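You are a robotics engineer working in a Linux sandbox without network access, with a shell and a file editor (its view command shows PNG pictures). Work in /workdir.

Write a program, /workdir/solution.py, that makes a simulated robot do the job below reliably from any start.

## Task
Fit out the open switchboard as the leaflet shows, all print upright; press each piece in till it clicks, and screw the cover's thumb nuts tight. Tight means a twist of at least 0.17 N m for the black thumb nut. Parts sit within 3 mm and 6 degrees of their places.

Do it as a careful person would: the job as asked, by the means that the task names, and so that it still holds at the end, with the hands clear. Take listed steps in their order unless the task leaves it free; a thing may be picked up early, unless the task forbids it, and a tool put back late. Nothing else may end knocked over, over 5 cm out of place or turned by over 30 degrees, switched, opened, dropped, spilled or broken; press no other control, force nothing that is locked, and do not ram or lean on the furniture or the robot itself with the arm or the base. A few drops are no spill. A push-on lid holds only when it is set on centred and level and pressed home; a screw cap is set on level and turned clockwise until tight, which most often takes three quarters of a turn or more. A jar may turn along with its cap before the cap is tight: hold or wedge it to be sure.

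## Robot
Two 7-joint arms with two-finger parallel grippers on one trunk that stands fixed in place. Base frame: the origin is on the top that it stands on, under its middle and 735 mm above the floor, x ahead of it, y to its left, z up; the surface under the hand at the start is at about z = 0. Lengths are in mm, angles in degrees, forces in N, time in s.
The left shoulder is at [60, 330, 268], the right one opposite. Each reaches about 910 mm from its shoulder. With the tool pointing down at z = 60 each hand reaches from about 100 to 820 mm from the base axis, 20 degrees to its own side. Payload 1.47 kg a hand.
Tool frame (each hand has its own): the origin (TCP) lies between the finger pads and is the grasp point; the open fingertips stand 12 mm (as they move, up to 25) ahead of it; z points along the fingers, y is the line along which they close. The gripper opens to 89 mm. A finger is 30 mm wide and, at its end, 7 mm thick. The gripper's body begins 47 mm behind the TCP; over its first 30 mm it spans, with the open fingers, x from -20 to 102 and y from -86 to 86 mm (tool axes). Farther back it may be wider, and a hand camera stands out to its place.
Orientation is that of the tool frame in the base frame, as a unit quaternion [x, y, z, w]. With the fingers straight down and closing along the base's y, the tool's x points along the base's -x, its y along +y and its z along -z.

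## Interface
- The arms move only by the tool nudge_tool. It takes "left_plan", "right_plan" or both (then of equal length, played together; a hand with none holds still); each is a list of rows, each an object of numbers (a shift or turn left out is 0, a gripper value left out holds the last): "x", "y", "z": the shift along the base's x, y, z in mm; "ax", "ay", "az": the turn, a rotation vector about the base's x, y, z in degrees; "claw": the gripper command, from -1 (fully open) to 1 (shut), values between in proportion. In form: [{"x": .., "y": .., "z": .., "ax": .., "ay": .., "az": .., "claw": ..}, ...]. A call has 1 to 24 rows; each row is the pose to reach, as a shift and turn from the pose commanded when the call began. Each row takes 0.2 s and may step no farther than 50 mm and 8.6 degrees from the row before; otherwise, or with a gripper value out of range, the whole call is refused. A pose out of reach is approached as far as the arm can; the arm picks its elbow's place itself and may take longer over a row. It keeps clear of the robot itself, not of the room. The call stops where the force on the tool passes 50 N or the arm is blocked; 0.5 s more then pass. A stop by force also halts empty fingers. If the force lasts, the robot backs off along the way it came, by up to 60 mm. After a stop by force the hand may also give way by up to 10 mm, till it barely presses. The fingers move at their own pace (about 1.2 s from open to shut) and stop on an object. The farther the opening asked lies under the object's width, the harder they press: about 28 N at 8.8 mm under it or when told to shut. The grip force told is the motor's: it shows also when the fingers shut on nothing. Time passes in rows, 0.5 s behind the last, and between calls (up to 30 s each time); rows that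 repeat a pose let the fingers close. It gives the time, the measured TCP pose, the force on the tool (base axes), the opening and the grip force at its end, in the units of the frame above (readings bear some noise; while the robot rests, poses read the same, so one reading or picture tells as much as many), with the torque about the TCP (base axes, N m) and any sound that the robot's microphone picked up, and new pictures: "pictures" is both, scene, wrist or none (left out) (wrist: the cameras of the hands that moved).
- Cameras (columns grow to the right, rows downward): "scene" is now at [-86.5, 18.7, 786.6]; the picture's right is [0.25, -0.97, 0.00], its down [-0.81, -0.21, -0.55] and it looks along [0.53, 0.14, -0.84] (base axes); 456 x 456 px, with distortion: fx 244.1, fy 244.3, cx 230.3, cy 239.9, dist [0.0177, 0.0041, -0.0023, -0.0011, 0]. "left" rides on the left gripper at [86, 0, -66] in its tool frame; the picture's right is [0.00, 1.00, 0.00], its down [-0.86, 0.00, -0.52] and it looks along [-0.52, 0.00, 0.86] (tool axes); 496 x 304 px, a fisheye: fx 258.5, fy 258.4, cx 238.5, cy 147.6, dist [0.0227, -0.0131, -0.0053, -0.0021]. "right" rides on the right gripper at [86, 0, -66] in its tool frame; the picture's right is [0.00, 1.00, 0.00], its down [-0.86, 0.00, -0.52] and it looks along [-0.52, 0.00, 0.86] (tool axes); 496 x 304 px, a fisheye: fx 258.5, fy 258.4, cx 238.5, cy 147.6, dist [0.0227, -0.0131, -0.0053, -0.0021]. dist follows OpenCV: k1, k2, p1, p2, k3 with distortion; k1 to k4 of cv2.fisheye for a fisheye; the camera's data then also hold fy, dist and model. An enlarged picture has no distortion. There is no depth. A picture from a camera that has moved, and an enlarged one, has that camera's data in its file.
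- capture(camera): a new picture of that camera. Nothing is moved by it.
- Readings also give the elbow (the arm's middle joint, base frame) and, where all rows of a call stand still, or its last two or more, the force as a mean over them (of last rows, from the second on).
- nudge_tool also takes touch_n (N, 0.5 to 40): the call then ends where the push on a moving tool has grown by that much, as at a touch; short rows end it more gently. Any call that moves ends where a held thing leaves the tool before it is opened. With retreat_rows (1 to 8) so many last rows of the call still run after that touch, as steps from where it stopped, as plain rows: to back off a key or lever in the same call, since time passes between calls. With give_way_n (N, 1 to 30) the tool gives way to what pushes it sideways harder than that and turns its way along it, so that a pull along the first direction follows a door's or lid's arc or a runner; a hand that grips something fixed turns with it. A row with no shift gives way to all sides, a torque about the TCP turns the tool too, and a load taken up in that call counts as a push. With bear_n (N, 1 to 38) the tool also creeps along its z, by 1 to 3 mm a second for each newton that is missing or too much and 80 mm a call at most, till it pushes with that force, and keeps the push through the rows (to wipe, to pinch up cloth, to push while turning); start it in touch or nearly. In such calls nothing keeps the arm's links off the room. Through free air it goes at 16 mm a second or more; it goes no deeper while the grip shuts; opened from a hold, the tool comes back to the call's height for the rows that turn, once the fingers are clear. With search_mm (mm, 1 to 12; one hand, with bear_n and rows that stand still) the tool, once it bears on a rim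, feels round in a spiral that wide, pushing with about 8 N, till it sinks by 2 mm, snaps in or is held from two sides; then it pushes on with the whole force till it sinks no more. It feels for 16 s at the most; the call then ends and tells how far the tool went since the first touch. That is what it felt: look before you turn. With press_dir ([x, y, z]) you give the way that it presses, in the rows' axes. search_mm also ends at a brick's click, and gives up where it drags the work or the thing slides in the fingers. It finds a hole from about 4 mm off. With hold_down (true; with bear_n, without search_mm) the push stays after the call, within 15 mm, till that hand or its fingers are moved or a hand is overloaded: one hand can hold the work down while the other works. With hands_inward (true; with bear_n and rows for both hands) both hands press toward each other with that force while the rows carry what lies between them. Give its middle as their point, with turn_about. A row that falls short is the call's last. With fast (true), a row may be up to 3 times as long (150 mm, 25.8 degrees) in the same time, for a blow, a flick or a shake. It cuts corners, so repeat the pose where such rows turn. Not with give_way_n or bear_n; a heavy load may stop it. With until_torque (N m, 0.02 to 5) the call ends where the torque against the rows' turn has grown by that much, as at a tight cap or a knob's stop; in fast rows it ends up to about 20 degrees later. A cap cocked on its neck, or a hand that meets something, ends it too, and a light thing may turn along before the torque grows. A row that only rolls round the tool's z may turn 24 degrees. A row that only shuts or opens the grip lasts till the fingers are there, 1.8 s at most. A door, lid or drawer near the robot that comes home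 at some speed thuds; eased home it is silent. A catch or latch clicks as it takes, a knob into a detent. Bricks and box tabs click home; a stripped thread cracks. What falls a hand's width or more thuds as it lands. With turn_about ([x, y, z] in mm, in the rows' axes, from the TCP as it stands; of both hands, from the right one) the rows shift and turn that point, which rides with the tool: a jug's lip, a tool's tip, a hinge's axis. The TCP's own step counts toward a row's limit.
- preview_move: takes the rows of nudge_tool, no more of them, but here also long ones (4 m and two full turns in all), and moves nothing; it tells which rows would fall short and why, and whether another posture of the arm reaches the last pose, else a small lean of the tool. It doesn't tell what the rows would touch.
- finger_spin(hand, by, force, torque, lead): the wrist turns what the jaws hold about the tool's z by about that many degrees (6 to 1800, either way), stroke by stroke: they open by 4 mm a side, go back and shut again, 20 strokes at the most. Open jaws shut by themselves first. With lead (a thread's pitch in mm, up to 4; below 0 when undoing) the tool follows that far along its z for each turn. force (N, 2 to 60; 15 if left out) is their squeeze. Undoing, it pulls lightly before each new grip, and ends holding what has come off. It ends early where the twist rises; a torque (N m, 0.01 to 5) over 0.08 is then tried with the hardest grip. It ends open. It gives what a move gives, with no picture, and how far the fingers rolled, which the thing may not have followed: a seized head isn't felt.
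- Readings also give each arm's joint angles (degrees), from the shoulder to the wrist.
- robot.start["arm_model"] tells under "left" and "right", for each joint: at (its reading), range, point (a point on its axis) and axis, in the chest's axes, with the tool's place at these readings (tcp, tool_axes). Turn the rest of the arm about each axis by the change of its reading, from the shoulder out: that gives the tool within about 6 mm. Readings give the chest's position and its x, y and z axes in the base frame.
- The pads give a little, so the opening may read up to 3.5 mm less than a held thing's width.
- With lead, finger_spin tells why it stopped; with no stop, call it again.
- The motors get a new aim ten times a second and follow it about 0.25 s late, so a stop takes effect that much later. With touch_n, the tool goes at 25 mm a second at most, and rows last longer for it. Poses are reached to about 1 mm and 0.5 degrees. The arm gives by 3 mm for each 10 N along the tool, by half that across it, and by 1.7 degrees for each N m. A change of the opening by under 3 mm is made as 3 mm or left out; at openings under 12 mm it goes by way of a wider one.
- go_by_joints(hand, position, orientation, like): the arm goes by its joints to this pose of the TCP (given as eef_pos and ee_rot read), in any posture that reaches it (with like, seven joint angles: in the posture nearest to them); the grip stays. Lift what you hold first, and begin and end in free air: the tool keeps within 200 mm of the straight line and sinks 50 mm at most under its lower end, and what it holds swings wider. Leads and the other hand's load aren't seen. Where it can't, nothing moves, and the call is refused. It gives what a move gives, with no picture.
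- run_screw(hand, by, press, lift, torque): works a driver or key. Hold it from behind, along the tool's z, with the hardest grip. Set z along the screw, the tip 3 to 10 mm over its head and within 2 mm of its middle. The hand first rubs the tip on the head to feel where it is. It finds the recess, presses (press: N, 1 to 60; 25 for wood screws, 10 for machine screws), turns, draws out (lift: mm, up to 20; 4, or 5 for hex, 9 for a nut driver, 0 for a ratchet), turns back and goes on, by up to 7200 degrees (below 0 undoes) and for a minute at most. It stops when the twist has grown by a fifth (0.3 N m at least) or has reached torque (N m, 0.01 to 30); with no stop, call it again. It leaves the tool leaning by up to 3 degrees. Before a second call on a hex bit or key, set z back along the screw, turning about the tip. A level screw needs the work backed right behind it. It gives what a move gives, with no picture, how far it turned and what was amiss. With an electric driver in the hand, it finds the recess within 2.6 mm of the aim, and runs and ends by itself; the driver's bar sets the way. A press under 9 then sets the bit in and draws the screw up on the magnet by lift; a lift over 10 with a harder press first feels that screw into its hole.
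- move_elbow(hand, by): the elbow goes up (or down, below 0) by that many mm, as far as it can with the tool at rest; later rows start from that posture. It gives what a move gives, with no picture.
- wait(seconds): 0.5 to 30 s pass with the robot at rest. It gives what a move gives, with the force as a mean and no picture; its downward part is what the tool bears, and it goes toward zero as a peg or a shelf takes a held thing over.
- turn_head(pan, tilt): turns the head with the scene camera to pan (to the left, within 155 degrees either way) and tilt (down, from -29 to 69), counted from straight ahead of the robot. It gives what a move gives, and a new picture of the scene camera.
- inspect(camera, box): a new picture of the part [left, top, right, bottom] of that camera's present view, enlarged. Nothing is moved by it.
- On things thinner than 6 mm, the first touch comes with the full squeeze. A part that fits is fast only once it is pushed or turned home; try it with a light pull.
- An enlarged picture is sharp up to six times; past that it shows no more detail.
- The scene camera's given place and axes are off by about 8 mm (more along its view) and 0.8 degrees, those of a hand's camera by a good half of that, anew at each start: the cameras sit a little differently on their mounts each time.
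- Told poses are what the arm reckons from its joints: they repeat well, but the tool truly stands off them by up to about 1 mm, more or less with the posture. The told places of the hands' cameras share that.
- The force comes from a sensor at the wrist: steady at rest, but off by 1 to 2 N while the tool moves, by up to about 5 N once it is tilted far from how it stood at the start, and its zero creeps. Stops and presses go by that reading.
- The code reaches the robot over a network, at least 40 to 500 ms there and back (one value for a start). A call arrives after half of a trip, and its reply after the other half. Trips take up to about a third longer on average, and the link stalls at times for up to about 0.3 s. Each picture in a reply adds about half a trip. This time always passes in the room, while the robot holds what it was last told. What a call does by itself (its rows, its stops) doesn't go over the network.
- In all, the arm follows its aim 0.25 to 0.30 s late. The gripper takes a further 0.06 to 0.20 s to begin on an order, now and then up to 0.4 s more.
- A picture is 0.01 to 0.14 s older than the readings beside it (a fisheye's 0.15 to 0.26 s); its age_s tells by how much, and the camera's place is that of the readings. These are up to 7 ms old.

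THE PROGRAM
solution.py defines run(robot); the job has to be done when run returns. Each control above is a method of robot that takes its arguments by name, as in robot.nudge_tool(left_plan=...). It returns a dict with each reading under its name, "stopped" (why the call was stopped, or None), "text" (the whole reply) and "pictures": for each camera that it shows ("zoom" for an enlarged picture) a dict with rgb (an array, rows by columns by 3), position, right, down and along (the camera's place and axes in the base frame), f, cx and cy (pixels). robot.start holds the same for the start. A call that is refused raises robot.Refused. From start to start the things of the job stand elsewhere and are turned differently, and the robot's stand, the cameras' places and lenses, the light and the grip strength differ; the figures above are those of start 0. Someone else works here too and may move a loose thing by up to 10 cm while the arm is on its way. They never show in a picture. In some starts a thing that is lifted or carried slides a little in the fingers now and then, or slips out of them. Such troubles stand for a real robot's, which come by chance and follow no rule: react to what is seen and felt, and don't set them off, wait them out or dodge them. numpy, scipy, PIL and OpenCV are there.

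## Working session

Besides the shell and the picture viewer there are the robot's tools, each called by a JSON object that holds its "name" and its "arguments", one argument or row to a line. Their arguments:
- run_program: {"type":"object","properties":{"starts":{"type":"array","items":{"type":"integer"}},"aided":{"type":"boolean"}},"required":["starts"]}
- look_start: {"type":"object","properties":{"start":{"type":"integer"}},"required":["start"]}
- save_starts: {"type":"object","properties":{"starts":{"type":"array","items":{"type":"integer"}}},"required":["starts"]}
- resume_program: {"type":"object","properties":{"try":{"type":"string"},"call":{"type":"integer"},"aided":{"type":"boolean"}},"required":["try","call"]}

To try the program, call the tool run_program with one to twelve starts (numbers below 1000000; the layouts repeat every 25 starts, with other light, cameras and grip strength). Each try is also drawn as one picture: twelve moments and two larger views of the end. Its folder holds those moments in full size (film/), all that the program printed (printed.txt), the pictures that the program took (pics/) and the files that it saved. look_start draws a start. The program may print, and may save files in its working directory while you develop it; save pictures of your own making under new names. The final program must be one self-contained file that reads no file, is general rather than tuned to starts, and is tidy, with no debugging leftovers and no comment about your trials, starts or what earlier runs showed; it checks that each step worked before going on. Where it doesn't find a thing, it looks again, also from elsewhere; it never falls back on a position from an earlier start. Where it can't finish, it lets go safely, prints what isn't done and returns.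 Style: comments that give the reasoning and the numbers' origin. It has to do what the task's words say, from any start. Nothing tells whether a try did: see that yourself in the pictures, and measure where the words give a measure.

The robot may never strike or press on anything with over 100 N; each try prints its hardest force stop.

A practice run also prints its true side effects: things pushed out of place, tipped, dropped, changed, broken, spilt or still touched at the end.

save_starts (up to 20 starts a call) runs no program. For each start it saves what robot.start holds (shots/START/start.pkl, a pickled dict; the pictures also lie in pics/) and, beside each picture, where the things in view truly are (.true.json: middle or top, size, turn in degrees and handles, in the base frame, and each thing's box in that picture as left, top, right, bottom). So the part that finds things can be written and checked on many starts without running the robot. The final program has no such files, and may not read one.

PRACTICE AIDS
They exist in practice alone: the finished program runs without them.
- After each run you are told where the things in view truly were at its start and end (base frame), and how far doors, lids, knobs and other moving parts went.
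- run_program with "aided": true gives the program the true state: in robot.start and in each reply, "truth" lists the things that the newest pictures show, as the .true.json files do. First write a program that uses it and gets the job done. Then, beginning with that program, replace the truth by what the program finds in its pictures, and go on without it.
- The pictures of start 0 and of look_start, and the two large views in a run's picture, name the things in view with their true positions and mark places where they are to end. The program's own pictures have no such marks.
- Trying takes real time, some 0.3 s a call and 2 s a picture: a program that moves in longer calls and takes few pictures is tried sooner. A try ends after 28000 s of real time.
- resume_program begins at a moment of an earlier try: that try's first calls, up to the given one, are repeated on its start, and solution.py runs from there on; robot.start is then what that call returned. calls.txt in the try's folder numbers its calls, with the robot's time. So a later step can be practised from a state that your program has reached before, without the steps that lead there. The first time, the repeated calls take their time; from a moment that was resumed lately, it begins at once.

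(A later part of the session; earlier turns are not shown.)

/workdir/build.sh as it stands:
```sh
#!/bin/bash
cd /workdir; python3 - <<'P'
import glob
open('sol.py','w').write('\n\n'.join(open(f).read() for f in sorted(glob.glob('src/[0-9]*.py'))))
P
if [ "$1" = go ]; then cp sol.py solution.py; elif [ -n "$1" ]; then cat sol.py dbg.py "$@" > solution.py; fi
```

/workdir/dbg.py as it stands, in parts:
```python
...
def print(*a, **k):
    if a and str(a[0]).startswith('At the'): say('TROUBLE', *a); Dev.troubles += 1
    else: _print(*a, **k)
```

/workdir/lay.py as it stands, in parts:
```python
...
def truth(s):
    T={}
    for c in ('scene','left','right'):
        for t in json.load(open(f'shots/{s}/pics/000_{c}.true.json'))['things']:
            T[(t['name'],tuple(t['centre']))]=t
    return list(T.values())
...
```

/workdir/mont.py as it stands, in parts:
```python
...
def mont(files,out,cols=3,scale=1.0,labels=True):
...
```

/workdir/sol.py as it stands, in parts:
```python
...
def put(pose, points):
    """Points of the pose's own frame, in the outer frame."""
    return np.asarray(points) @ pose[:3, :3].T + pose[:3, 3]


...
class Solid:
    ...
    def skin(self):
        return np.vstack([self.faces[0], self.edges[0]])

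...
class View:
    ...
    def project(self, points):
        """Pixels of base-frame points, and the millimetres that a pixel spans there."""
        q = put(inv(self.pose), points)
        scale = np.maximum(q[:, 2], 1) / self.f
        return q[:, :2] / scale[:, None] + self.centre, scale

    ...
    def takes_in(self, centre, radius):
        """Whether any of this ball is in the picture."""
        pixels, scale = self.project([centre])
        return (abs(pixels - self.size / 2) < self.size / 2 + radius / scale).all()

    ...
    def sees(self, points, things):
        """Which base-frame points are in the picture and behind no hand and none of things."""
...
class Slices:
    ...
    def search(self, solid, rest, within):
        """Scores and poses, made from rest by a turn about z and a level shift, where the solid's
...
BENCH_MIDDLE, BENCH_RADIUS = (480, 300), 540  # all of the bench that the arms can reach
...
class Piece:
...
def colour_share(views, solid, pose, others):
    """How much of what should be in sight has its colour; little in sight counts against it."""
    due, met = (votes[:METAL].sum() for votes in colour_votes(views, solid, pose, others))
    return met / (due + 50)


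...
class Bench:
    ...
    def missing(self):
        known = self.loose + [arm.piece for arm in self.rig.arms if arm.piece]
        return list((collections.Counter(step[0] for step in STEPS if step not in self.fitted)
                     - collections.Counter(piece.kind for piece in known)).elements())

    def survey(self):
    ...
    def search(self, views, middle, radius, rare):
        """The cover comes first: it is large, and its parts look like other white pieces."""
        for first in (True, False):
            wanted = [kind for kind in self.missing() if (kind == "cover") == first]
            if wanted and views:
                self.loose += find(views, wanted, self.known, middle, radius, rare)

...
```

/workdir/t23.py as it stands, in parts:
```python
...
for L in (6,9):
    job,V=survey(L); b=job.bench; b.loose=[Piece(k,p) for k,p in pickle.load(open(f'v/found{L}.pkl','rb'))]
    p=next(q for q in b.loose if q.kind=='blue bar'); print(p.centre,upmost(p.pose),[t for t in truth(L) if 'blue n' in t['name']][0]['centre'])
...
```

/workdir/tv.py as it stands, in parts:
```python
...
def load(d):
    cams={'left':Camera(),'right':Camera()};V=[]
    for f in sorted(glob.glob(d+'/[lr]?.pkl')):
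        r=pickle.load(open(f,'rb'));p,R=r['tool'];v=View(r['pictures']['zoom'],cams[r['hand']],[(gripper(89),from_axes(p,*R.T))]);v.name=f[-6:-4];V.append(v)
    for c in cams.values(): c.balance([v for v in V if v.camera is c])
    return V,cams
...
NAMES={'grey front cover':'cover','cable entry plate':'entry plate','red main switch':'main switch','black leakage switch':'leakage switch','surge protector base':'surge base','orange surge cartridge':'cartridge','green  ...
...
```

```bash
cd /workdir; cat src/8_planner.py src/9_job.py
```

```text
# ---------------------------------------------------------------------------------------------
# Choosing how to get a piece into the left hand.
# ---------------------------------------------------------------------------------------------
Grasp = collections.namedtuple("Grasp", "score arm piece hold opening")


def hover(tool):
    """The pose, back along the tool's z, where the fingertips are above everything."""
    return backed(tool, max((CARRYING + 10 - put(tool, Z * 24)[2]) / max(-tool[2, 2], .5), 70))


def raised(solid, pose):
    """The shift that lifts a thing to where it is carried."""
    return frame(Z * max(CARRYING - lowest(solid, pose), 25 * (lowest(solid, pose) < CARRYING - 10)))


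def best_of(grasps):
    return max(filter(None, grasps), key=lambda grasp: grasp.score, default=None)


class Planner:
    def __init__(self, bench):
        self.bench, self.rig = bench, bench.rig
        self.failed = []  # tool poses that didn't work out

    def rate(self, arm, piece, hold, points):
        """The grasp with this hold, or None if the arm can't reach it or the hand has no room."""
        tool = approach(piece, hold)
        if lowest(gripper(round(hold.width)), tool) < .5 or clearance(tool, hold.width, points) < 1 \
                or not arm.reaches(tool, hover(tool), raised(*piece.body) @ tool):
            return None
        # A wide opening forgives more; a narrow one fits between neighbours.
        play = [(gap / 2 - abs(hold.roll) / 15, hold.width + gap) for gap in (7, min(14, WIDEST - hold.width))]
        room, opening = max((min(clearance(tool, opening, points), side), opening) for side, opening in play)
        if room < 1:
            return None
        score = hold.merit + min(room, 5) / 5 - (clearance(tool, opening, self.bench.strange) < 3) \
            - sum(norm(tool[:3, 3] - other[:3, 3]) < 12 and norm(turn_between(tool, other)) < 15
                  for other in self.failed)
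        return Grasp(score, arm, piece, hold, opening)

    def best(self, arm, piece, holds, but, suits=lambda hold: True):
        """The best grasp among the holds that suit what is to follow, or None."""
        best, points = None, self.bench.points(piece.centre, piece, *but)
        for hold in holds:
            if best and best.score > hold.merit + .8:
                break  # the holds come best first, and room adds 1 at the most
            grasp = self.rate(arm, piece, hold, points)
            if grasp and (not best or grasp.score > best.score) and suits(hold):
                best = grasp
        return best

    def seats(self, kind, hold):
        """Whether the left arm can bring this hold to the next seat for that kind."""
        seat = self.bench.seat(kind)
        tool = seat @ inv(hold.turn) @ hold.pose
        return self.rig.left.reaches(tool, raised(SHAPES[kind], seat) @ tool)

    def handover(self, piece, give, least_room):
        """The left hand's hold and the piece's pose for taking it from the right one, or None."""
        left, right = self.rig.arms
        takes = [(hands_apart(give, take), take) for take in fitting_holds(piece.kind)
                 if take.pose[:3, 2] @ give.pose[:3, 2] < .5 and self.seats(piece.kind, take)]
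        for room, take in sorted(takes, key=lambda option: -min(option[0], 6) / 6 - option[1].merit):
            for pose in meetings(piece.solid, give, take) if room > least_room else ():
                if all(arm.reaches(pose @ hold.pose, backed(pose @ hold.pose, 90))
                       for arm, hold in ((left, take), (right, give))):
                    return take, pose
        return None

    def to_fit(self, piece, *but):
        """A grasp by the left hand to fit the piece with, else one by the right to hand it over."""
        left, right = self.rig.arms
        upright = [hold for hold in fitting_holds(piece.kind) if (piece.pose @ hold.pose)[2, 2] < -.8]
        if upright:
            return self.best(left, piece, upright, but, lambda hold: self.seats(piece.kind, hold))
        return self.best(right, piece, carrying_holds(piece.kind, upmost(piece.pose)), but,
                         lambda hold: self.handover(piece, hold, 4))

    def to_carry(self, piece, *but):
        holds = carrying_holds(piece.kind, upmost(piece.pose)) if piece.kind != "cover" else []
        return best_of(self.best(arm, piece, holds, but) for arm in self.rig.arms)

    def next_grasp(self, pieces):
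        """The way to one of these pieces: a grasp to fit it with, else one to move it to a better
        place, else one to clear a neighbour away."""
        grasp = best_of(map(self.to_fit, pieces))
        if not grasp or grasp.score < .3:
            grasp = best_of([grasp, *map(self.to_carry, pieces)])
        if grasp:
            return grasp
        near = sorted(((gap(*piece.body, *other.body), piece, other) for piece in pieces for other in self.bench.loose
                       if other is not piece and gap(*piece.body, *other.body) < 50), key=lambda pair: pair[0])
        movable = [(piece, grasp) for _, piece, other in near if (grasp := self.to_carry(other))]
        for piece, grasp in movable:
            if self.to_fit(piece, grasp.piece) or self.to_carry(piece, grasp.piece):
                return grasp
        if not movable:
            raise Trouble(f"there is no room to take the {pieces[0].kind}")
        return movable[0][1]

    def free_place(self, arm):
        """A pose on the open top where the arm can set its piece down, if possible one from
        where the piece can go on to its seat."""
        bench, slices, piece, hold = self.bench, self.bench.slices, arm.piece, arm.hold
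        if piece.kind == "cover":
            return piece.pose  # no other place is as sure to be large enough
        room = cv2.distanceTransform(np.uint8(bench.top & (slices.tops(bench.known) == 0)), cv2.DIST_L2, 5) * slices.CELL
        rows, columns = 6 * np.array(np.nonzero(room[::6, ::6] > 28))
        spots = np.c_[slices.corner + slices.CELL * np.c_[columns, rows], np.zeros(len(rows))]
        # Both arms reach the ground straight ahead of the robot best.  Where the piece came
        # from it was in the way, or in a bad place.
        merit = np.minimum(room[rows, columns], 70) - 300 * bench.rough[rows, columns] \
            - norm(spots - (370, 80, 0), axis=1) / 5
        for place in [piece.centre] + [tool[:3, 3] for tool in self.failed]:
            merit -= np.maximum(100 - norm((spots - place)[:, :2], axis=1), 0)
        rest, fallbacks = steadiest(piece, hold), []
        for rank in range(min(len(spots), 60)):
            if rank > 20 and fallbacks:
                break
            spot = spots[merit.argmax()]
            merit -= np.maximum(150 - 4 * norm(spots - spot, axis=1), 0)  # the next try is elsewhere
            points = bench.points(spot)
            for yaw in range(0, 360, 45):
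                there = Piece(piece.kind, frame(spot, Z * yaw) @ rest)
                if room[slices.cells(put(there.pose, piece.solid.skin))].min() > 15 \
                        and (down := self.rate(arm, there, hold, points)):
                    again = down.score > hold.merit + .5 and self.to_fit(there)
                    if again and again.score > .6:
                        return there.pose
                    fallbacks.append(down._replace(score=down.score - rank / 50))
        if not fallbacks:
            raise Trouble(f"there is no place to set the {piece.kind} down")
        return best_of(fallbacks).piece.pose


def steadiest(piece, hold):
    """The resting pose that is low and leaves the hand upright; never one on a lever.  Where the
    fingertips would touch first, it is raised by that much."""
    ups = [*AXES, -X, -Y] + [-Z] * (not piece.kind.endswith(("switch", "breaker")))
    rest = min((standing(piece.solid, up) for up in ups),
               key=lambda rest: (rest @ hold.pose)[2, 2] + put(rest, piece.solid.centre)[2] / 100)
    return frame(Z * max(1 - lowest(gripper(round(hold.width)), rest @ hold.pose), 0)) @ rest
# ---------------------------------------------------------------------------------------------
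# The work.
# ---------------------------------------------------------------------------------------------
TOUCH = 8  # the readings wander by 2 N while the tool moves
# How loose a piece's pose is in the tool frame: the pads centre it and square it to their faces.
STEADY, SLID = (2, .5, 2, 1, 1.5, 1), (4, .5, 4, 1, 5, 1)
TIGHT = .26  # N m: half as much again as the task asks for
MOVES = 30  # for one piece; a plain one takes three
# How high above its seat a piece is lined up, just clear of what guides it in; and how far to
# the free side it comes down till then, past its neighbour.
ENTRY = {"bar": (10, 0), "plate": (39, 0), "switch": (10, 3), "base": (10, 3), "breaker": (10, 3),
         "cartridge": (38, 0), "cover": (23, 0), "nut": (14, 0), "blank": (14, 1)}


class Job:
    def __init__(self, robot):
        self.rig = Rig(robot)
        self.bench = Bench(self.rig)
        self.planner = Planner(self.bench)
        self.surveys = self.misfits = 0  # for the piece in turn
        self.stumbled = False  # whether the last try to set a piece down ended too high

    def work(self):
        """Fits the pieces in the leaflet's order, and stops at one that can't be fitted."""
        for step in STEPS:
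            self.planner.failed.clear()
            self.surveys = self.misfits = 0
            for _ in range(MOVES):
                if step in self.bench.fitted or self.surveys > 3:
                    break
                try:
                    self.advance(step)
                except Trouble as trouble:
                    print(f"At the {step[0]}: {trouble}.")
            if step not in self.bench.fitted:
                return

    def advance(self, step):
        """One move towards fitting a piece; which one depends only on how things stand now."""
        bench, planner, (left, right) = self.bench, self.planner, self.rig.arms
        for arm in self.rig.arms:
            self.withdraw(arm)
        pieces = [piece for piece in bench.loose if piece.kind == step[0]]
        if left.piece and left.hold.turn is not None:
            self.insert(step)
        elif right.piece and right.piece.kind == step[0] and (meeting := planner.handover(right.piece, right.hold, 1)):
            self.hand_over(*meeting)
        elif left.piece or right.piece:
            self.put_down(left if left.piece else right)
        elif self.rig.doubts:
            bench.look_around(self.rig.doubts.pop())
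        elif not pieces:
            self.surveys += 1
            bench.survey()
        else:
            grasp = planner.next_grasp(pieces)
            if grasp.piece in pieces and grasp.piece.lead < SURE and not grasp.piece.examined:
                bench.make_sure(grasp.piece)
            else:
                self.pick(grasp)

    def withdraw(self, arm):
        """Out from among things: a full hand goes straight up, an empty one back along its fingers."""
        if not arm.reaching:
            return
        arm.reaching = False
        if arm.piece:
            arm.move(raised(*arm.load) @ arm.pose, pace=25)
        else:
            if arm.reading("grasp_force") > 5:
                arm.stand(opening=arm.reading("opening") + 9)
            arm.glide(hover(arm.pose))

    def sight(self, arm, view, widely=True):
        """Measures how the piece sits in the fingers.  It may have slid down or swung round the
        line between the pads, so fits are begun from such poses too.  One view tells depth
        poorly, so they count only where they are clearly better."""
        (solid, expected), tool = arm.load, arm.pose
        pads = put(tool, Z * (fingertip(arm.hold.width) - 8))
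        fits = [fit([view], solid, expected, loose=STEADY, axes=tool, reaches=(3, 2, 1.5))]
        for swing, slide in itertools.product((0, -12, 12, -24, 24), (0, 8)) if widely else ():
            start = frame(-Z * slide) @ turned(expected, pads, tool[:3, 1] * swing)
            fits.append(fit([view], solid, start, loose=SLID, axes=tool))
        merits = [edges + colour_share([view], solid, pose, []) / 2 - .1 * (k > 0) for k, (pose, edges) in enumerate(fits)]
        pose, edges = fits[np.argmax(merits)]
        if edges > .4:
            arm.hold = arm.hold._replace(pose=inv(pose) @ tool)

    def reach_in(self, arm, *goals):
        arm.reaching = True
        self.rig.doubts.append(goals[-1][:3, 3])
        arm.move(*goals, touch_n=TOUCH)

    def grip(self, arm, piece, hold):
        arrived = arm.pose
        arm.stand(opening=0)
        if not max(hold.width - 4, 1) < arm.reading("opening") < hold.width + 2:
            raise Trouble(f"the fingers stopped at {arm.reading('opening')} mm on the {piece.kind}")
        self.rig.doubts.pop()
        if hold.turn is not None:  # from here on the piece is counted the way round it is fitted
            piece.pose = piece.pose @ hold.turn
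            hold = hold._replace(pose=inv(hold.turn) @ hold.pose, turn=np.eye(4))
        # The hand stops up to a millimetre off its aim, and the pads centre the piece only in y.
        miss = put(inv(approach(piece, hold)), arrived[:3, 3]) * [1, 0, 1]
        hold = hold._replace(pose=hold.pose @ frame(miss), roll=0)
        arm.piece, arm.hold, arm.taken = piece, hold, hold.pose

    def let_go(self, arm):
        arm.piece, arm.reaching = None, True
        arm.stand(opening=arm.hold.width + 9)
        self.withdraw(arm)

    def pick(self, grasp):
        """Takes the piece, unless a look from above shows that things have changed."""
        _, arm, piece, hold, opening = grasp
        planned = approach(piece, hold)
        self.planner.failed.append(planned)
        arm.travel(hover(planned))
        arm.stand(opening=opening)
        self.bench.check([arm.look(piece.centre)], piece)
        tool = approach(piece, hold)
        if self.rig.doubts or norm(tool[:3, 3] - planned[:3, 3]) > 6 or norm(turn_between(tool, planned)) > 8:
            return
        self.reach_in(arm, hover(tool), tool)
        self.grip(arm, piece, hold)
        self.bench.loose.remove(piece)
        self.planner.failed.pop()

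    def hand_over(self, take, pose):
        left, right = self.rig.arms
        piece = right.piece
        right.travel(pose @ right.hold.pose)
        left.travel(backed(pose @ take.pose, 90), meeting=True)
        left.stand(opening=take.width + 12)
        self.sight(right, left.look(put(pose, piece.solid.centre), 70))
        piece.pose = right.load[1]
        # The left hand takes a shorter bite if the right one has come nearer.
        take = take._replace(pose=backed(take.pose, np.clip(3 - hands_apart(right.hold, take), 0, 4)))
        tool = piece.pose @ take.pose
        if hands_apart(right.hold, take) < 1 or norm(turn_between(tool, left.pose)) > 15:
            raise Trouble(f"the {piece.kind} has slid in the fingers")
        self.reach_in(left, backed(tool, 60), tool)
        self.grip(left, piece, take)
        left.reaching = False
        self.let_go(right)

    def put_down(self, arm):
        """Lowers the piece on a free spot till it touches.  An early touch means that it has slid
        or that something is in the way; twice running, it is the former."""
        piece = arm.piece
        self.sight(arm, arm.look(arm.pose[:3, 3], 130))
        pose = self.planner.free_place(arm)
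        tool = pose @ arm.hold.pose
        self.planner.failed.append(tool)
        arm.travel(raised(piece.solid, pose) @ tool)
        arm.reaching = True
        arm.glide(frame(-Z * 3) @ tool, touch_n=4)
        early = (arm.pose - tool)[2, 3]
        if early > 8:
            self.rig.doubts.append(tool[:3, 3])
            self.stumbled = not self.stumbled
            if self.stumbled:
                raise Trouble(f"the {piece.kind} touches {early:.0f} mm above the top")
        self.stumbled = False
        self.planner.failed.pop()
        piece.pose = frame((arm.pose - tool)[:3, 3] * [1, 1, 0]) @ pose
        self.bench.loose.append(piece)
        self.let_go(arm)

    def aim(self, seat, box, widely):
        """The tool pose that seats the piece, and the box's pose, from a view that shows both: so
        the errors of arm and camera largely cancel."""
        arm, bench = self.rig.left, self.bench
        view = arm.look(put(seat, Z * 40), 130)
        self.sight(arm, view, widely)
        self.check_hold()
        box, _ = fit([view], board(*bench.fitted), box, [arm.load], (1.5, 1.5, .4, .05, .05, .2), reaches=(2.5, 1.5))
        return box @ inv(bench.box) @ seat @ arm.hold.pose, box

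    def check_hold(self):
        """A little sliding is made up for; after more, the piece is set down and taken afresh."""
        arm = self.rig.left
        slid = inv(arm.taken) @ arm.hold.pose
        if norm(put(slid, Z * 20) - Z * 20) > 6 or norm(turn_between(np.eye(4), slid)) > 9 or self.misfits > 2:
            arm.hold, self.misfits = arm.hold._replace(turn=None), 0
            raise Trouble(f"the {arm.piece.kind} sits badly in the fingers")

    def insert(self, step):
        arm, bench, kind = self.rig.left, self.bench, step[0]
        piece, seat, clicks = arm.piece, bench.seat(kind), self.rig.clicks
        above = raised(piece.solid, seat)
        if kind == "cover":
            self.sight(arm, arm.look(put(arm.load[1], (0, 0, 0)), 150))
            self.check_hold()
            if norm(turn_between(arm.load[1], seat)) > 30:
                # Half way, and to the front, so that its corners swing clear of the leaflet.
                now = arm.load[1]
                half = turned(now, now[:3, 3], turn_between(now, seat) / 2)
                arm.travel(frame(((above @ seat) - now)[:3, 3] / 2 - 50 * seat[:3, 1]) @ half @ arm.hold.pose)
        arm.travel(above @ seat @ arm.hold.pose)
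        tool, box = self.aim(seat, bench.box, widely=True)
        height, side = ENTRY[kind.split()[-1]]
        entry, aside = frame(Z * height), frame(seat[:3, 0] * side)
        self.misfits += 1
        arm.reaching = True
        # Short moves end up to 1.5 mm off and long ones 0.5, so the last look is from a little higher.
        arm.move(above @ aside @ tool, frame(Z * 12) @ entry @ aside @ tool, touch_n=TOUCH)
        tool, box = self.aim(seat, box, widely=False)
        arm.glide(frame(Z * 6) @ entry @ aside @ tool, entry @ tool, frame(-Z * 2) @ tool, touch_n=5)
        if kind == "nut":
            self.screw(tool)
        else:
            self.press(tool, clicks)
        self.let_go(arm)
        if self.rig.clicks == clicks and not self.is_home(step):
            self.rig.doubts.append(seat[:3, 3])
            raise Trouble(f"the {kind} isn't seen in its seat")
        bench.fitted.append(step)

    def press(self, tool, clicks):
        """Feels the piece into its seat and presses harder by steps till it clicks.  The hand
        gives way sideways, or the seat's guides would load it with some 15 N."""
        arm = self.rig.left
        kind = arm.piece.kind
        guided = 17 if kind == "cartridge" else 4  # its pocket grips it for 20 mm, with some 8 N
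        for width in (2, 4):
            if self.rig.clicks == clicks and guided < (arm.pose - tool)[2, 3] < ENTRY[kind.split()[-1]][0] + 2:
                arm.stand(12, bear_n=8, search_mm=width)
        if self.rig.clicks == clicks and (arm.pose - tool)[2, 3] > guided:
            raise Trouble(f"the {kind} has met something on its way in")
        latches = kind not in ("cover", "entry plate")
        for force in (10, 20, 30, 36) if latches else (10,):
            if self.rig.clicks == clicks:
                arm.stand(8, bear_n=force, give_way_n=2)
        arm.stand(8, bear_n=1, give_way_n=1)
        if latches and self.rig.clicks == clicks:  # the click may have gone unheard: a light pull tells
            here = arm.pose
            held = arm.glide(frame(Z * 6) @ here, touch_n=4, pace=1)["stopped"]
            arm.glide(here, touch_n=5)
            if not held:
                raise Trouble(f"the {kind} didn't click")

    def screw(self, tool):
        """The thread is M6, and the nut is down after six turns; a call makes two and a half."""
        arm = self.rig.left
        if (arm.pose - tool)[2, 3] > 9:  # on the stud's tip it is 10.4 above its seat, and drops on by 4
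            arm.stand(12, bear_n=5, search_mm=3)
        if not 3 < (arm.pose - tool)[2, 3] < 9:
            raise Trouble("the nut has missed its stud")
        arm.stand(5, bear_n=3, give_way_n=2)
        arm.piece = None
        # The fingers follow the nut only part of the way: lower than 6 mm under its top at the
        # end, they would meet the main switch's corner as they open.
        upper = frame(Z * (BOX_TOP + 15 + fingertip(25) - tool[2, 3])) @ tool
        for _ in range(6):
            stopped = self.rig.call("finger_spin", hand="left", by=1080, force=20, torque=TIGHT, lead=.5)["stopped"]
            if "twist" in (stopped or ""):
                return
            if abs(arm.reading("opening") - 36) > 4:
                arm.stand(opening=36)
            if norm((arm.pose - upper)[:3, 3]) > 1.5:
                arm.glide(frame((upper - arm.pose)[:3, 3]) @ arm.pose, touch_n=TOUCH)
        self.rig.doubts.append(tool[:3, 3])
        raise Trouble("the nut doesn't get tight")

    def is_home(self, step):
        """Whether a picture shows the piece in its seat.  Its guides fix it sideways, so one view
        tells its height."""
        solid, seat = SHAPES[step[0]], self.bench.seat(step[0])
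        view = self.rig.left.look(put(seat, solid.centre), 130)
        pose, edges = fit([view], solid, seat, self.bench.known[:1], (.4, .4, 3, .5, .5, .5))
        return edges > .5 and (pose - seat)[2, 3] < 3

    def finish(self):
        """Sets down whatever is still held and takes the hands clear."""
        for _ in range(3):
            for arm in self.rig.arms:
                try:
                    self.withdraw(arm)
                    if arm.piece:
                        self.put_down(arm)
                except Trouble as trouble:
                    print(f"While clearing up: {trouble}.")


def run(robot):
    job = Job(robot)
    job.work()
    job.finish()
    left = [kind for kind, at in STEPS if (kind, at) not in job.bench.fitted]
    print("Not fitted: " + ", ".join(left) + "." if left else "The switchboard is complete.")
```

```bash
cd /workdir; cat dbg.py x1.py lay2.py t6b.py t14.py ed.py sh.sh pv.py
```

```text
# ================= development hooks (not part of the final program) =================
import pickle, time, os, sys, traceback
np.set_printoptions(precision=1, suppress=True, linewidth=220)
class Dev:
    n = 0; views = 0; t0 = time.time(); quiet = troubles = 0; box = None
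def say(*a):
    with open('log.txt', 'a') as f: _print(f'[{Dev.n}]', *a, file=f)
class Tap:
    def __init__(s, robot): s.r = robot; s.start = robot.start; s.Refused = robot.Refused
    def __getattr__(s, name):
        if name.startswith('_'): raise AttributeError(name)
        def call(**k):
            try: r = getattr(s.r, name)(**k)
            except s.r.Refused as e: say(name, 'REFUSED', e); raise
            Dev.n += 1
            if name == 'inspect': return r
            h = k.get('hand') or ('left' if 'left_plan' in k else 'right')
            opt = {a: b for a, b in k.items() if a not in ('left_plan', 'right_plan', 'hand', 'position', 'orientation', 'like')}
            rows = k.get(h + '_plan')
            if rows and 'claw' in rows[0]: opt['open'] = round((1 - rows[0]['claw']) * 44.5, 1)
            extra = {a: b for a, b in r.items() if not a.startswith(('left', 'right', 'chest', 'head', 'time_s', 'text', 'pictures', 'stopped', 'truth'))}
            p = np.array(r[h + '_eef_pos'])
            say(f"  t{r['time_s']:.0f}", name[:6], h[0], opt or '', p, '' if Dev.box is None else put(inv(Dev.box), p), 'F', r[h + '_ft_force'], 'o', r[h + '_opening'], 'g', r[h + '_grasp_force'], (r['stopped'] or '').replace('the force on the tool changed by as much as was asked; the commanded pose now lies on the row\'s line, as far along as the tool got', 'TOUCH'), extra or '')
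            return r
        return call
    def __reduce__(s): return (type(None), ())
_look = Arm.look
def look(self, *a, **k):
    v = _look(self, *a, **k); v.name = f'{Dev.n:04d}'
    pickle.dump(dict(jpg=cv2.imencode('.png', v.rgb)[1], told=v.told, f=v.f, centre=v.centre, side=self.side, error=self.camera.error, white=self.camera.white,
                     hands=[(float(a.reading('opening')), a.pose) for a in self.rig.arms]), open(f'v{v.name}.pkl', 'wb'))
    return v
Arm.look = look
_glide = Arm.glide
def glide(self, *goals, **k):
    r = _glide(self, *goals, **k)
    if k.get('touch_n'): say('      miss', self.pose[:3, 3] - goals[-1][:3, 3], turn_between(goals[-1], self.pose))
    return r
Arm.glide = glide
_fit = fit
def fit(views, solid, pose, *a, **k):
    out, share = _fit(views, solid, pose, *a, **k)
    caller = sys._getframe(1).f_code.co_name
    if caller not in ('calibrate', 'settle', 'identify', '<listcomp>', '<genexpr>', 'sight'):
        name = next((n for n, s in SHAPES.items() if s is solid), 'box'); d = inv(pose) @ out
        say('   fit', caller, name, f'{share:.2f}', 'shift', put(d, solid.centre) - solid.centre, 'turn', turn_between(np.eye(4), d))
        pickle.dump((name, out), open(f'f{views[-1].name}_{name[:3]}.pkl', 'wb'))
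    return out, share
_settle = settle
def settle(views, solid, pose, others):
    out, share = _settle(views, solid, pose, others)
    if sys._getframe(1).f_code.co_name == 'check' and (share < .6 or norm(out - pose) > 3):
        name = next(n for n, s in SHAPES.items() if s is solid)
        say('   check', name, f'{share:.2f} col {colour_share(views, solid, out, others):.2f}', put(out, solid.centre) - put(pose, solid.centre), turn_between(pose, out))
    return out, share
def _wrap(cls, name, before=None, after=None):
    f = getattr(cls, name)
    def g(self, *a, **k):
        if before: before(self, *a, **k)
        t = time.process_time(); r = f(self, *a, **k)
        if after: after(self, r, time.process_time() - t, *a, **k)
        return r
    setattr(cls, name, g)
def _pieces(b, r, t, *a, **k):
    Dev.box = b.box
    say(f'search {t:.0f}s missing', b.missing(), '; '.join(f'{p.kind} {p.centre.round()} {np.array(upmost(p.pose)).astype(int)} {p.lead:.2f}' for p in b.loose))
_wrap(Bench, 'search', after=_pieces)
_wrap(Bench, 'find_box', after=lambda b, r, t, *a: say('box', b.box[:3, 3], turn_between(np.eye(4), b.box), [(x.camera.error[:3, 3], turn_between(np.eye(4), x.camera.error) * 10) for x in b.rig.arms]))
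_wrap(Bench, 'make_sure', after=lambda b, r, t, p: say('sure', p.kind, f'{p.lead:.2f}'))
_wrap(Job, 'pick', before=lambda j, g: say('PICK', g.piece.kind, g.arm.side, g.piece.centre, f'score {g.score:.2f} merit {g.hold.merit:.2f} w', g.hold.width, 'o', g.opening, 'z', (g.piece.pose @ g.hold.pose)[:3, 2] * 10))
_wrap(Job, 'hand_over', before=lambda j, *a: say('HANDOVER'))
_wrap(Job, 'put_down', before=lambda j, a: say('PUTDOWN'))
_wrap(Bench, 'look_around', before=lambda b, p: say('LOOKAROUND', p))
_wrap(Bench, 'survey', before=lambda b: say('SURVEY'))
_wrap(Job, 'insert', before=lambda j, *a, **k: say('INSERT', j.rig.left.piece.kind, f'real {time.time() - Dev.t0:.0f} cpu {time.process_time():.0f}'))
_wrap(Job, 'advance', before=lambda j, s: keep(j))
def _sighted(j, r, t, arm, view, *a):
    d = inv(arm.taken) @ arm.hold.pose; S, pose = arm.load
    say('   sight', arm.piece.kind, f'{_fit([view], S, pose, loose=[.01] * 6, reaches=(1.5,))[1]:.2f} col {colour_share([view], S, pose, []):.2f} tool on piece', put(d, Z * 20) - Z * 20, turn_between(np.eye(4), d))
    pickle.dump((arm.piece.kind, pose), open(f'f{view.name}_hand.pkl', 'wb'))
_wrap(Job, 'sight', after=_sighted)
def keep(job):
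    b = job.bench; P = lambda p: p and (p.kind, p.pose, p.lead, p.examined)
    if b.top is None: return
    st = job.rig.robot.start
    if not os.path.exists('start.pkl'): pickle.dump({k: v for k, v in st.items() if k in ('arm_model', 'chest position', 'chest axes', 'pictures')}, open('start.pkl', 'wb'))
    state = dict(n=Dev.n, box=b.box, fitted=b.fitted, loose=[P(p) for p in b.loose], doubts=job.rig.doubts, failed=job.planner.failed,
                 cams=[vars(a.camera) for a in job.rig.arms], held=[(P(a.piece), a.hold and tuple(a.hold), a.taken, a.reaching) for a in job.rig.arms], top=np.packbits(b.top), strange=b.strange.astype(np.float16), rough=np.uint8(b.rough*255),
                 last={k: v for k, v in job.rig.last.items() if k not in ('pictures', 'arm_model')})
    pickle.dump(state, open(f's{Dev.n:04d}.pkl', 'wb'))
def restore(robot, path, offline=False):
    state = pickle.load(open(path, 'rb')); last = state['last'] if offline else robot.start
    robot.start = pickle.load(open(os.path.dirname(path) + '/start.pkl', 'rb')); job = Job(robot); job.rig.last = last; b = job.bench
    def P(t):
        if t: p = Piece(*t[:3]); p.examined = t[3]; return p
    Dev.n = state['n']; Dev.box = b.box = state['box']; b.fitted = state['fitted']; b.loose = [P(t) for t in state['loose']]; job.rig.doubts = state['doubts']
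    for a, c, (p, h, t, r) in zip(job.rig.arms, state['cams'], state['held']):
        vars(a.camera).update(c); a.piece = P(p); a.hold = h and Hold(*h); a.taken = t; a.reaching = r
    b.slices = Slices([], BENCH_MIDDLE, BENCH_RADIUS); n = b.slices.count
    b.top = np.unpackbits(state['top'])[:n * n].reshape(n, n) > 0; b.strange = state['strange'].astype(float); b.rough = state.get('rough', b.top * 0) / 255
    return job
_print = print
def print(*a, **k):
    if a and str(a[0]).startswith('At the'): say('TROUBLE', *a); Dev.troubles += 1
    else: _print(*a, **k)
def run(robot):
    robot = Tap(robot)
    job = Job(robot)
    try: job.work(); job.finish()
    except Exception: say(traceback.format_exc()); print('CRASH')
    print('fitted', len(job.bench.fitted), 'troubles', Dev.troubles, f'real {time.time() - Dev.t0:.0f}')
from tv import *
from pv import loadv
class R: pass
def rundir(L): return f'runs/012_start{L}' if L<12 else 'runs/011_start19' if L==19 else f'runs/025_start{L+25}'
def survey(L):
    rb=R(); d=rundir(L)
    rb.start=pickle.load(open(f'shots/{L}/start.pkl','rb'))
    job=Job(rb); b=job.bench
    if '025' in d:
        st=pickle.load(open(sorted(glob.glob(d+'/s0*.pkl'))[0],'rb')); b.box=st['box']
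        V=[loadv(d,int(f[-8:-4])) for f in sorted(glob.glob(d+'/v0*.pkl'))][:12]
        for v in V:
            c=st['cams'][0 if v.side=='left' else 1]; v.camera.error=c['error']; v.camera.white=c['white']
        b.loose=[Piece(*t[:3]) for t in st['loose']]
    else: V,c,b.box=loadcal(d)
    return job,V
def false(L,b): return [(p.kind,p.centre.round()) for p in b.loose if p.kind not in('nut','blank') and not isTrue(L,p.kind,p.pose)]
from lay2 import *
for s in map(int,sys.argv[1:]):
    job,V=survey(s); b=job.bench; b.loose=[]
    t=time.time();b.search(V,BENCH_MIDDLE,BENCH_RADIUS,False)
    print(s,f'{time.time()-t:.0f}s missing',b.missing(),'false',false(s,b),flush=True)
    pickle.dump([(p.kind,p.pose) for p in b.loose],open(f'v/found{s}.pkl','wb'))
from lay2 import *
for s in map(int,sys.argv[1:]):
    job,V=survey(s); b=job.bench; pl=job.planner
    b.loose=[Piece(k,p) for k,p in pickle.load(open(f'v/found{s}.pkl','rb'))]
    b.map_out(V);out=[];T=time.time()
    for step in STEPS:
      kind=step[0]
      for _ in range(5):
        t=time.time()
        ps=[p for p in b.loose if p.kind==kind]
        try:
            g=pl.next_grasp(ps);p=g.piece;b.loose.remove(p)
            if p in ps and (g.hold.turn is not None or g.arm.side=='right' and pl.handover(p,g.hold,1)):
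                if g.score<.9 or time.time()-t>3: out.append(f'{kind} {g.arm.side[0]} s{g.score:.1f} {time.time()-t:.0f}s')
                break
            g.arm.piece,g.arm.hold=p,g.hold
            try: f=pl.free_place(g.arm)
            finally: g.arm.piece=None
            out.append(f'MOVE {p.kind}{"" if p in ps else " for "+kind} {g.arm.side[0]} s{g.score:.1f} {p.centre[:2].round()}->{f[:2,3].round()} {time.time()-t:.0f}s')
            p.pose=f;b.loose.append(p)
        except Trouble as e:
            out.append(f'TROUBLE {e} {ps[0].centre.round()}')
            if ps[0] in b.loose: b.loose.remove(ps[0])
            break
      b.fitted.append(step)
    print('==',s,f'{time.time()-T:.0f}s','; '.join(out),flush=True)
def sub(f,a,b):
    s=open(f).read(); assert s.count(a)==1,(f,a,s.count(a)); open(f,'w').write(s.replace(a,b))
def between(f,a,b,new):
    s=open(f).read(); i=s.index(a); j=s.index(b,i) if b else len(s); open(f,'w').write(s[:i]+new+s[j:])
#!/bin/bash
# short log: sh.sh RUNDIR from to
f=$1/log.txt; [ -f $f ] || f=$1/printed.txt
sed -e 's/{"left joints allow[^]]*\]}\?//; s/{"right joints allow[^]]*\]}\?//; s/stopped in row [0-9]* ([a-z]* hand)://; s/; the commanded pose is now the measured one//; s/the left tool went since the first touch/went/; s/nudge_ //; s/{.stops so far[^}]*}//; s/{.touch_n.: \([0-9]*\)}/T\1/; s/it sank and bears again, or is held from two sides/SANK/;s/the twist at the wrist rose to the torque asked for/TW/' $f | awk -v a=${2:-0} -v b=${3:-99999} '{ if (match($0,/^\[[0-9]+\]/)) n=substr($0,2,RLENGTH-2)+0; if (n>=a && n<=b) print }' | sed -e 's/  */ /g' | cut -c1-${4:-200}
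"""pv.py RUNDIR out cols scale n n n : montage of saved views, with saved fits drawn if 'f' suffix"""
import sys,pickle,cv2,glob,numpy as np,mont
from sol import *
import tv
def loadv(d,n):
    r=pickle.load(open(f'{d}/v{int(n):04d}.pkl','rb'));c=Camera();c.error=r['error'];c.white=r['white'];c.calibrated=True
    t=r['told'];v=View(dict(rgb=cv2.imdecode(r['jpg'],1),position=t[:3,3],right=t[:3,0],down=t[:3,1],along=t[:3,2],f=r['f'],cx=r['centre'][0],cy=r['centre'][1]),c,[(gripper(round(o)),p) for o,p in r['hands']])
    v.name=f'{int(n):04d}';v.side=r['side'];v.tool=r['hands'][0 if r['side']=='left' else 1][1];return v
if __name__=='__main__':
    d,out,cols,k=sys.argv[1:5];ims=[]
    for n in sys.argv[5:]:
        v=loadv(d,n.rstrip('f'));things=[]
        if n.endswith('f'):
            for f in glob.glob(f'{d}/f{v.name}_*.pkl'):
                name,p=pickle.load(open(f,'rb'));things.append((SHAPES.get(name,BOX),p))
        im=tv.draw(v,things,float(k)) if things else cv2.resize(v.rgb[:,:,::-1],None,fx=float(k),fy=float(k),interpolation=cv2.INTER_CUBIC)
        cv2.putText(im,n,(3,14),0,.5,(0,255,255),1);ims.append(im)
    mont.mont(ims,out,int(cols))
```

```bash
cd /workdir; ./build.sh; cat tv.py; cat t20.py; python3 - <<'P'
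import json,glob
for L in (9,23,11):
    seen={}
    for f in glob.glob(f'shots/{L}/pics/*.true.json'):
        d=json.load(open(f))
        for t in (d if isinstance(d,list) else d.get('things',d)):
            if 'plate' in str(t.get('name','')) or 'bar' in str(t.get('name','')): seen[t['name']]={k:v for k,v in t.items() if k not in('box','handles')}
    print(L,seen)
P
```

```text
"""offline helpers"""
import pickle,glob,time,sys,cv2,numpy as np,mont
from sol import *
np.set_printoptions(precision=2,suppress=True,linewidth=200)
def load(d):
    cams={'left':Camera(),'right':Camera()};V=[]
    for f in sorted(glob.glob(d+'/[lr]?.pkl')):
        r=pickle.load(open(f,'rb'));p,R=r['tool'];v=View(r['pictures']['zoom'],cams[r['hand']],[(gripper(89),from_axes(p,*R.T))]);v.name=f[-6:-4];V.append(v)
    for c in cams.values(): c.balance([v for v in V if v.camera is c])
    return V,cams
PAL=np.array([(150,110,70),(255,255,255),(0,0,0),(255,130,0),(255,0,0),(255,255,0),(0,200,0),(0,80,255),(170,190,120),(120,0,60),(255,0,255)],np.uint8)
def classes(v): return PAL[v.colours[...,:METAL].argmax(2)][:,:,::-1].copy()
def draw(v,things,k=2,col=(255,0,255)):
    im=cv2.resize(v.rgb[:,:,::-1],None,fx=k,fy=k,interpolation=cv2.INTER_CUBIC)
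    for s,T in things:
        P=put(T,s.edges[0]);P=P[v.sees(P,list(things))]
        for q in v.project(P)[0]: cv2.circle(im,(int((q[0]+.5)*k*16-8),int((q[1]+.5)*k*16-8)),12,col,-1,cv2.LINE_AA,4)
    return im
from lay import truth
NAMES={'grey front cover':'cover','cable entry plate':'entry plate','red main switch':'main switch','black leakage switch':'leakage switch','surge protector base':'surge base','orange surge cartridge':'cartridge','green circuit breaker':'green breaker','blue circuit breaker':'blue breaker','yellow circuit breaker':'yellow breaker','blue neutral bar':'blue bar','green earth bar':'green bar','black thumb nut':'nut'}
WANT=['blue bar','green bar','entry plate','main switch','leakage switch','surge base']+['cartridge']*2+['green breaker','blue breaker','yellow breaker']*2+['cover']+['nut','blank']*2
def loadcal(d):
    V,c=load(d);b,e=pickle.load(open('cal.pkl','rb'))[d]
    for h in c:c[h].error=e[h]
    return V,c,b
def isTrue(s,kind,pose):
    c=put(pose,SHAPES[kind].centre)
    return any(NAMES[t['name']]==kind and norm(c-t['centre'])<5 for t in truth(s%25))
"""t20.py RUN kind n... : per-view evidence for the twins of a piece (from first state file)"""
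import sys,pickle,glob,numpy as np,cv2,mont,tv
from sol import *
from pv import loadv
np.set_printoptions(precision=2,suppress=True,linewidth=200)
d,kind=sys.argv[1:3]
st=pickle.load(open(sorted(glob.glob(d+'/s0*.pkl'))[0],'rb'))
loose=[Piece(*t[:3]) for t in st['loose']]
p=next(q for q in loose if q.kind==kind)
others=[(BOX,st['box'])]+[q.body for q in loose if q is not p]
ims=[]
for f in sorted(glob.glob(d+'/v0*.pkl')):
    n=int(f[-8:-4])
    if n>st['n'] and str(n) not in sys.argv[3:]: continue
    v=loadv(d,n)
    cam=st['cams'][0 if v.side=='left' else 1]; v.camera.error=cam['error']; v.camera.white=cam['white']
    if not v.sees(np.array([p.centre+Z*20]),[]).any(): continue
    out=[]
    for k,t in twins(kind,p.pose):
        due,met=colour_votes([v],SHAPES[k],t,others); out.append((int(due[ORANGE]),int(met[ORANGE])))
    print(n,v.side,out)
    c=v.project([p.centre])[0][0].astype(int); r=int(70/v.project([p.centre])[1][0])
    im=cv2.getRectSubPix(v.rgb[:,:,::-1].copy(),(2*r,2*r),tuple(map(float,c))); im=cv2.resize(im,(250,250),interpolation=cv2.INTER_CUBIC); cv2.putText(im,str(n),(3,14),0,.5,(0,255,255),1); ims.append(im)
mont.mont(ims,'v/a.png',4)
9 {'cable entry plate': {'name': 'cable entry plate', 'centre': [827.0, 361.0, 17.0], 'size': [80.0, 10.0, 34.0], 'yaw': -133.0, 'tilt': 0, 'foot_top_z': [0.0, 35.0]}, 'blue neutral bar': {'name': 'blue neutral bar', 'centre': [559.0, 107.0, 5.0], 'size': [64.0, 11.0, 22.0], 'yaw': 63.0, 'tilt': 90, 'foot_top_z': [0.0, 11.0]}, 'green earth bar': {'name': 'green earth bar', 'centre': [622.0, 267.0, 5.0], 'size': [64.0, 11.0, 22.0], 'yaw': 38.0, 'tilt': 90, 'foot_top_z': [0.0, 11.0]}}
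23 {'cable entry plate': {'name': 'cable entry plate', 'centre': [640.0, 440.0, 21.0], 'size': [80.0, 10.0, 34.0], 'yaw': 136.0, 'tilt': 0, 'foot_top_z': [4.0, 39.0]}, 'blue neutral bar': {'name': 'blue neutral bar', 'centre': [573.0, 133.0, 5.0], 'size': [64.0, 11.0, 22.0], 'yaw': 0.0, 'tilt': 90, 'foot_top_z': [0.0, 11.0]}, 'green earth bar': {'name': 'green earth bar', 'centre': [468.0, 153.0, 5.0], 'size': [64.0, 11.0, 22.0], 'yaw': 166.0, 'tilt': 90, 'foot_top_z': [0.0, 11.0]}}
11 {'cable entry plate': {'name': 'cable entry plate', 'centre': [650.0, 292.0, 17.0], 'size': [80.0, 10.0, 34.0], 'yaw': -30.0, 'tilt': 0, 'foot_top_z': [0.0, 35.0]}, 'blue neutral bar': {'name': 'blue neutral bar', 'centre': [492.0, 184.0, 5.0], 'size': [64.0, 11.0, 22.0], 'yaw': -111.0, 'tilt': 90, 'foot_top_z': [0.0, 11.0]}, 'green earth bar': {'name': 'green earth bar', 'centre': [566.0, 156.0, 5.0], 'size': [64.0, 11.0, 22.0], 'yaw': -116.0, 'tilt': 90, 'foot_top_z': [0.0, 11.0]}}
```

```bash
cd /workdir; cat > t24.py <<'P'
from lay2 import *
import sol
L=int(sys.argv[1]); kind=sys.argv[2]
job,V=survey(L); b=job.bench
b.loose=[Piece(k,p) for k,p in pickle.load(open(f'v/found{L}.pkl','rb')) if k!=kind]
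_s=sol.settle
def settle(views,solid,pose,near):
    out=_s(views,solid,pose,near)
    print('settle',put(pose,solid.centre),'->',put(out[0],solid.centre),f'{out[1]:.2f} col {colour_share(views,solid,out[0],near):.2f}',[round(float(v.sees(put(out[0], solid.skin[::11]), near).mean()),2) for v in views])
    return out
sol.settle=settle
b.search(V,BENCH_MIDDLE,BENCH_RADIUS,False); print(b.missing())
t=[t for t in truth(L) if NAMES[t['name']]==kind][0]; c=np.array(t['centre'])
ims=[]
for v in V:
    if v.takes_in(c,10):
        q,s=v.project([c]); r=int(70/s[0])
        im=cv2.resize(cv2.getRectSubPix(v.rgb[:,:,::-1].copy(),(2*r,2*r),tuple(map(float,q[0]))),(300,300),interpolation=cv2.INTER_CUBIC); ims.append(im)
mont.mont(ims,'v/a.png',4)
P
python3 t24.py 9 'entry plate'
```

```text
settle [826.02 358.59  17.15] -> [827.82 357.91  17.15] 0.64 col 0.86 [0.0, 0.0, 1.0, 0.27, 0.0, 0.0, 0.0, 0.03, 0.43, 0.0, 0.0, 0.0]
settle [825.92 357.41  17.15] -> [827.74 357.77  17.15] 0.64 col 0.87 [0.0, 0.0, 1.0, 0.26, 0.0, 0.0, 0.0, 0.04, 0.43, 0.0, 0.0, 0.0]
settle [841.92 375.41  17.15] -> [842.49 373.57  17.15] 0.45 col 0.74 [0.0, 0.0, 1.0, 0.19, 0.0, 0.0, 0.0, 0.0, 0.2, 0.0, 0.0, 0.0]
settle [842.02 374.59  17.15] -> [842.94 373.99  17.15] 0.45 col 0.74 [0.0, 0.0, 1.0, 0.19, 0.0, 0.0, 0.0, 0.0, 0.16, 0.0, 0.0, 0.0]
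settle [516.06 487.41  21.15] -> [516.2  487.26  21.15] 0.30 col 0.60 [0.08, 0.98, 0.29, 0.87, 0.03, 0.0, 0.0, 0.99, 0.73, 0.63, 0.0, 0.0]
settle [384.06 357.41  21.15] -> [384.   356.39  21.15] 0.32 col 0.52 [0.0, 0.99, 0.0, 0.87, 0.04, 0.26, 0.92, 1.0, 0.76, 0.7, 0.0, 0.32]
settle [511.88 484.59  21.15] -> [512.49 484.33  21.15] 0.31 col 0.60 [0.06, 0.94, 0.23, 0.84, 0.0, 0.0, 0.0, 0.87, 0.73, 0.64, 0.0, 0.0]
settle [432.2  535.4   17.15] -> [432.59 536.72  17.15] 0.42 col 0.66 [0.0, 1.0, 0.0, 0.81, 0.0, 0.0, 0.0, 1.0, 1.0, 1.0, 0.0, 0.0]
settle [421.74 528.61  17.15] -> [420.72 528.71  17.15] 0.39 col 0.65 [0.0, 1.0, 0.0, 0.67, 0.0, 0.0, 0.0, 1.0, 1.0, 1.0, 0.0, 0.0]
settle [460.6  549.28  17.15] -> [461.59 549.72  17.15] 0.26 col 0.50 [0.04, 1.0, 0.0, 0.96, 0.0, 0.0, 0.0, 1.0, 1.0, 1.0, 0.0, 0.0]
settle [412.34 525.37  17.15] -> [412.47 524.92  17.15] 0.32 col 0.60 [0.0, 1.0, 0.0, 0.5, 0.0, 0.0, 0.0, 1.0, 1.0, 1.0, 0.0, 0.0]
settle [667.41 577.91  21.15] -> [667.17 579.39  21.15] 0.26 col 0.64 [0.96, 0.0, 0.9, 0.0, 0.0, 0.0, 0.0, 0.0, 0.96, 0.96, 0.0, 0.0]
settle [670.59 576.03  21.15] -> [669.22 577.92  21.15] 0.25 col 0.63 [0.96, 0.0, 0.92, 0.0, 0.0, 0.0, 0.0, 0.0, 0.96, 0.96, 0.0, 0.0]
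settle [651.41 593.91  21.15] -> [651.36 595.71  21.15] 0.21 col 0.60 [0.94, 0.0, 0.68, 0.0, 0.0, 0.0, 0.0, 0.0, 0.95, 0.95, 0.0, 0.0]
settle [650.6  594.17  21.15] -> [651.09 595.9   21.15] 0.21 col 0.60 [0.95, 0.0, 0.7, 0.0, 0.0, 0.0, 0.0, 0.0, 0.95, 0.95, 0.0, 0.0]
settle [827.76 357.8   17.15] -> [827.87 357.89  17.15] 0.64 col 0.86 [0.0, 0.0, 1.0, 0.27, 0.0, 0.0, 0.0, 0.03, 0.42, 0.0, 0.0, 0.0]
settle [827.85 357.91  17.15] -> [827.89 357.89  17.15] 0.64 col 0.87 [0.0, 0.0, 1.0, 0.26, 0.0, 0.0, 0.0, 0.04, 0.42, 0.0, 0.0, 0.0]
settle [433.65 537.63  17.15] -> [434.04 537.99  17.15] 0.42 col 0.65 [0.0, 1.0, 0.0, 0.82, 0.0, 0.0, 0.0, 1.0, 1.0, 1.0, 0.0, 0.0]
settle [420.78 528.67  17.15] -> [421.8  530.17  17.15] 0.40 col 0.65 [0.0, 1.0, 0.0, 0.67, 0.0, 0.0, 0.0, 1.0, 1.0, 1.0, 0.0, 0.0]
settle [383.86 355.86  21.15] -> [384.13 355.32  21.15] 0.33 col 0.50 [0.0, 0.93, 0.0, 0.81, 0.06, 0.27, 0.88, 1.0, 0.74, 0.68, 0.0, 0.31]
settle [411.23 523.32  17.15] -> [409.45 521.74  17.15] 0.37 col 0.55 [0.0, 1.0, 0.0, 0.49, 0.0, 0.0, 0.03, 1.0, 1.0, 1.0, 0.0, 0.0]
settle [512.79 484.22  21.15] -> [513.06 484.13  21.15] 0.30 col 0.62 [0.06, 0.91, 0.23, 0.82, 0.0, 0.0, 0.0, 0.85, 0.7, 0.6, 0.0, 0.0]
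settle [842.44 373.53  17.15] -> [842.4  373.33  17.15] 0.45 col 0.74 [0.0, 0.0, 1.0, 0.19, 0.0, 0.0, 0.0, 0.0, 0.2, 0.0, 0.0, 0.0]
settle [842.57 373.68  17.15] -> [842.39 373.35  17.15] 0.45 col 0.74 [0.0, 0.0, 1.0, 0.19, 0.0, 0.0, 0.0, 0.0, 0.17, 0.0, 0.0, 0.0]
settle [827.76 357.8   17.15] -> [827.87 357.89  17.15] 0.64 col 0.86 [0.0, 0.0, 1.0, 0.27, 0.0, 0.0, 0.0, 0.03, 0.42, 0.0, 0.0, 0.0]
settle [827.77 357.81  17.15] -> [827.87 357.89  17.15] 0.64 col 0.87 [0.0, 0.0, 1.0, 0.26, 0.0, 0.0, 0.0, 0.04, 0.42, 0.0, 0.0, 0.0]
settle [433.99 537.99  17.15] -> [433.97 537.97  17.15] 0.42 col 0.65 [0.0, 1.0, 0.0, 0.82, 0.0, 0.0, 0.0, 1.0, 1.0, 1.0, 0.0, 0.0]
settle [422.15 530.34  17.15] -> [422.12 530.45  17.15] 0.40 col 0.66 [0.0, 1.0, 0.0, 0.67, 0.0, 0.0, 0.0, 1.0, 1.0, 1.0, 0.0, 0.0]
settle [409.89 521.71  17.15] -> [409.49 521.62  17.15] 0.37 col 0.55 [0.0, 1.0, 0.0, 0.5, 0.0, 0.0, 0.03, 1.0, 1.0, 1.0, 0.0, 0.0]
settle [513.28 483.95  21.15] -> [513.61 483.44  21.15] 0.32 col 0.60 [0.06, 0.87, 0.21, 0.75, 0.0, 0.0, 0.0, 0.83, 0.67, 0.58, 0.0, 0.0]
settle [842.36 373.43  17.15] -> [842.35 373.28  17.15] 0.45 col 0.74 [0.0, 0.0, 1.0, 0.19, 0.0, 0.0, 0.0, 0.0, 0.17, 0.0, 0.0, 0.0]
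settle [842.31 373.35  17.15] -> [842.35 373.28  17.15] 0.45 col 0.75 [0.0, 0.0, 1.0, 0.19, 0.0, 0.0, 0.0, 0.0, 0.2, 0.0, 0.0, 0.0]
['entry plate']
```

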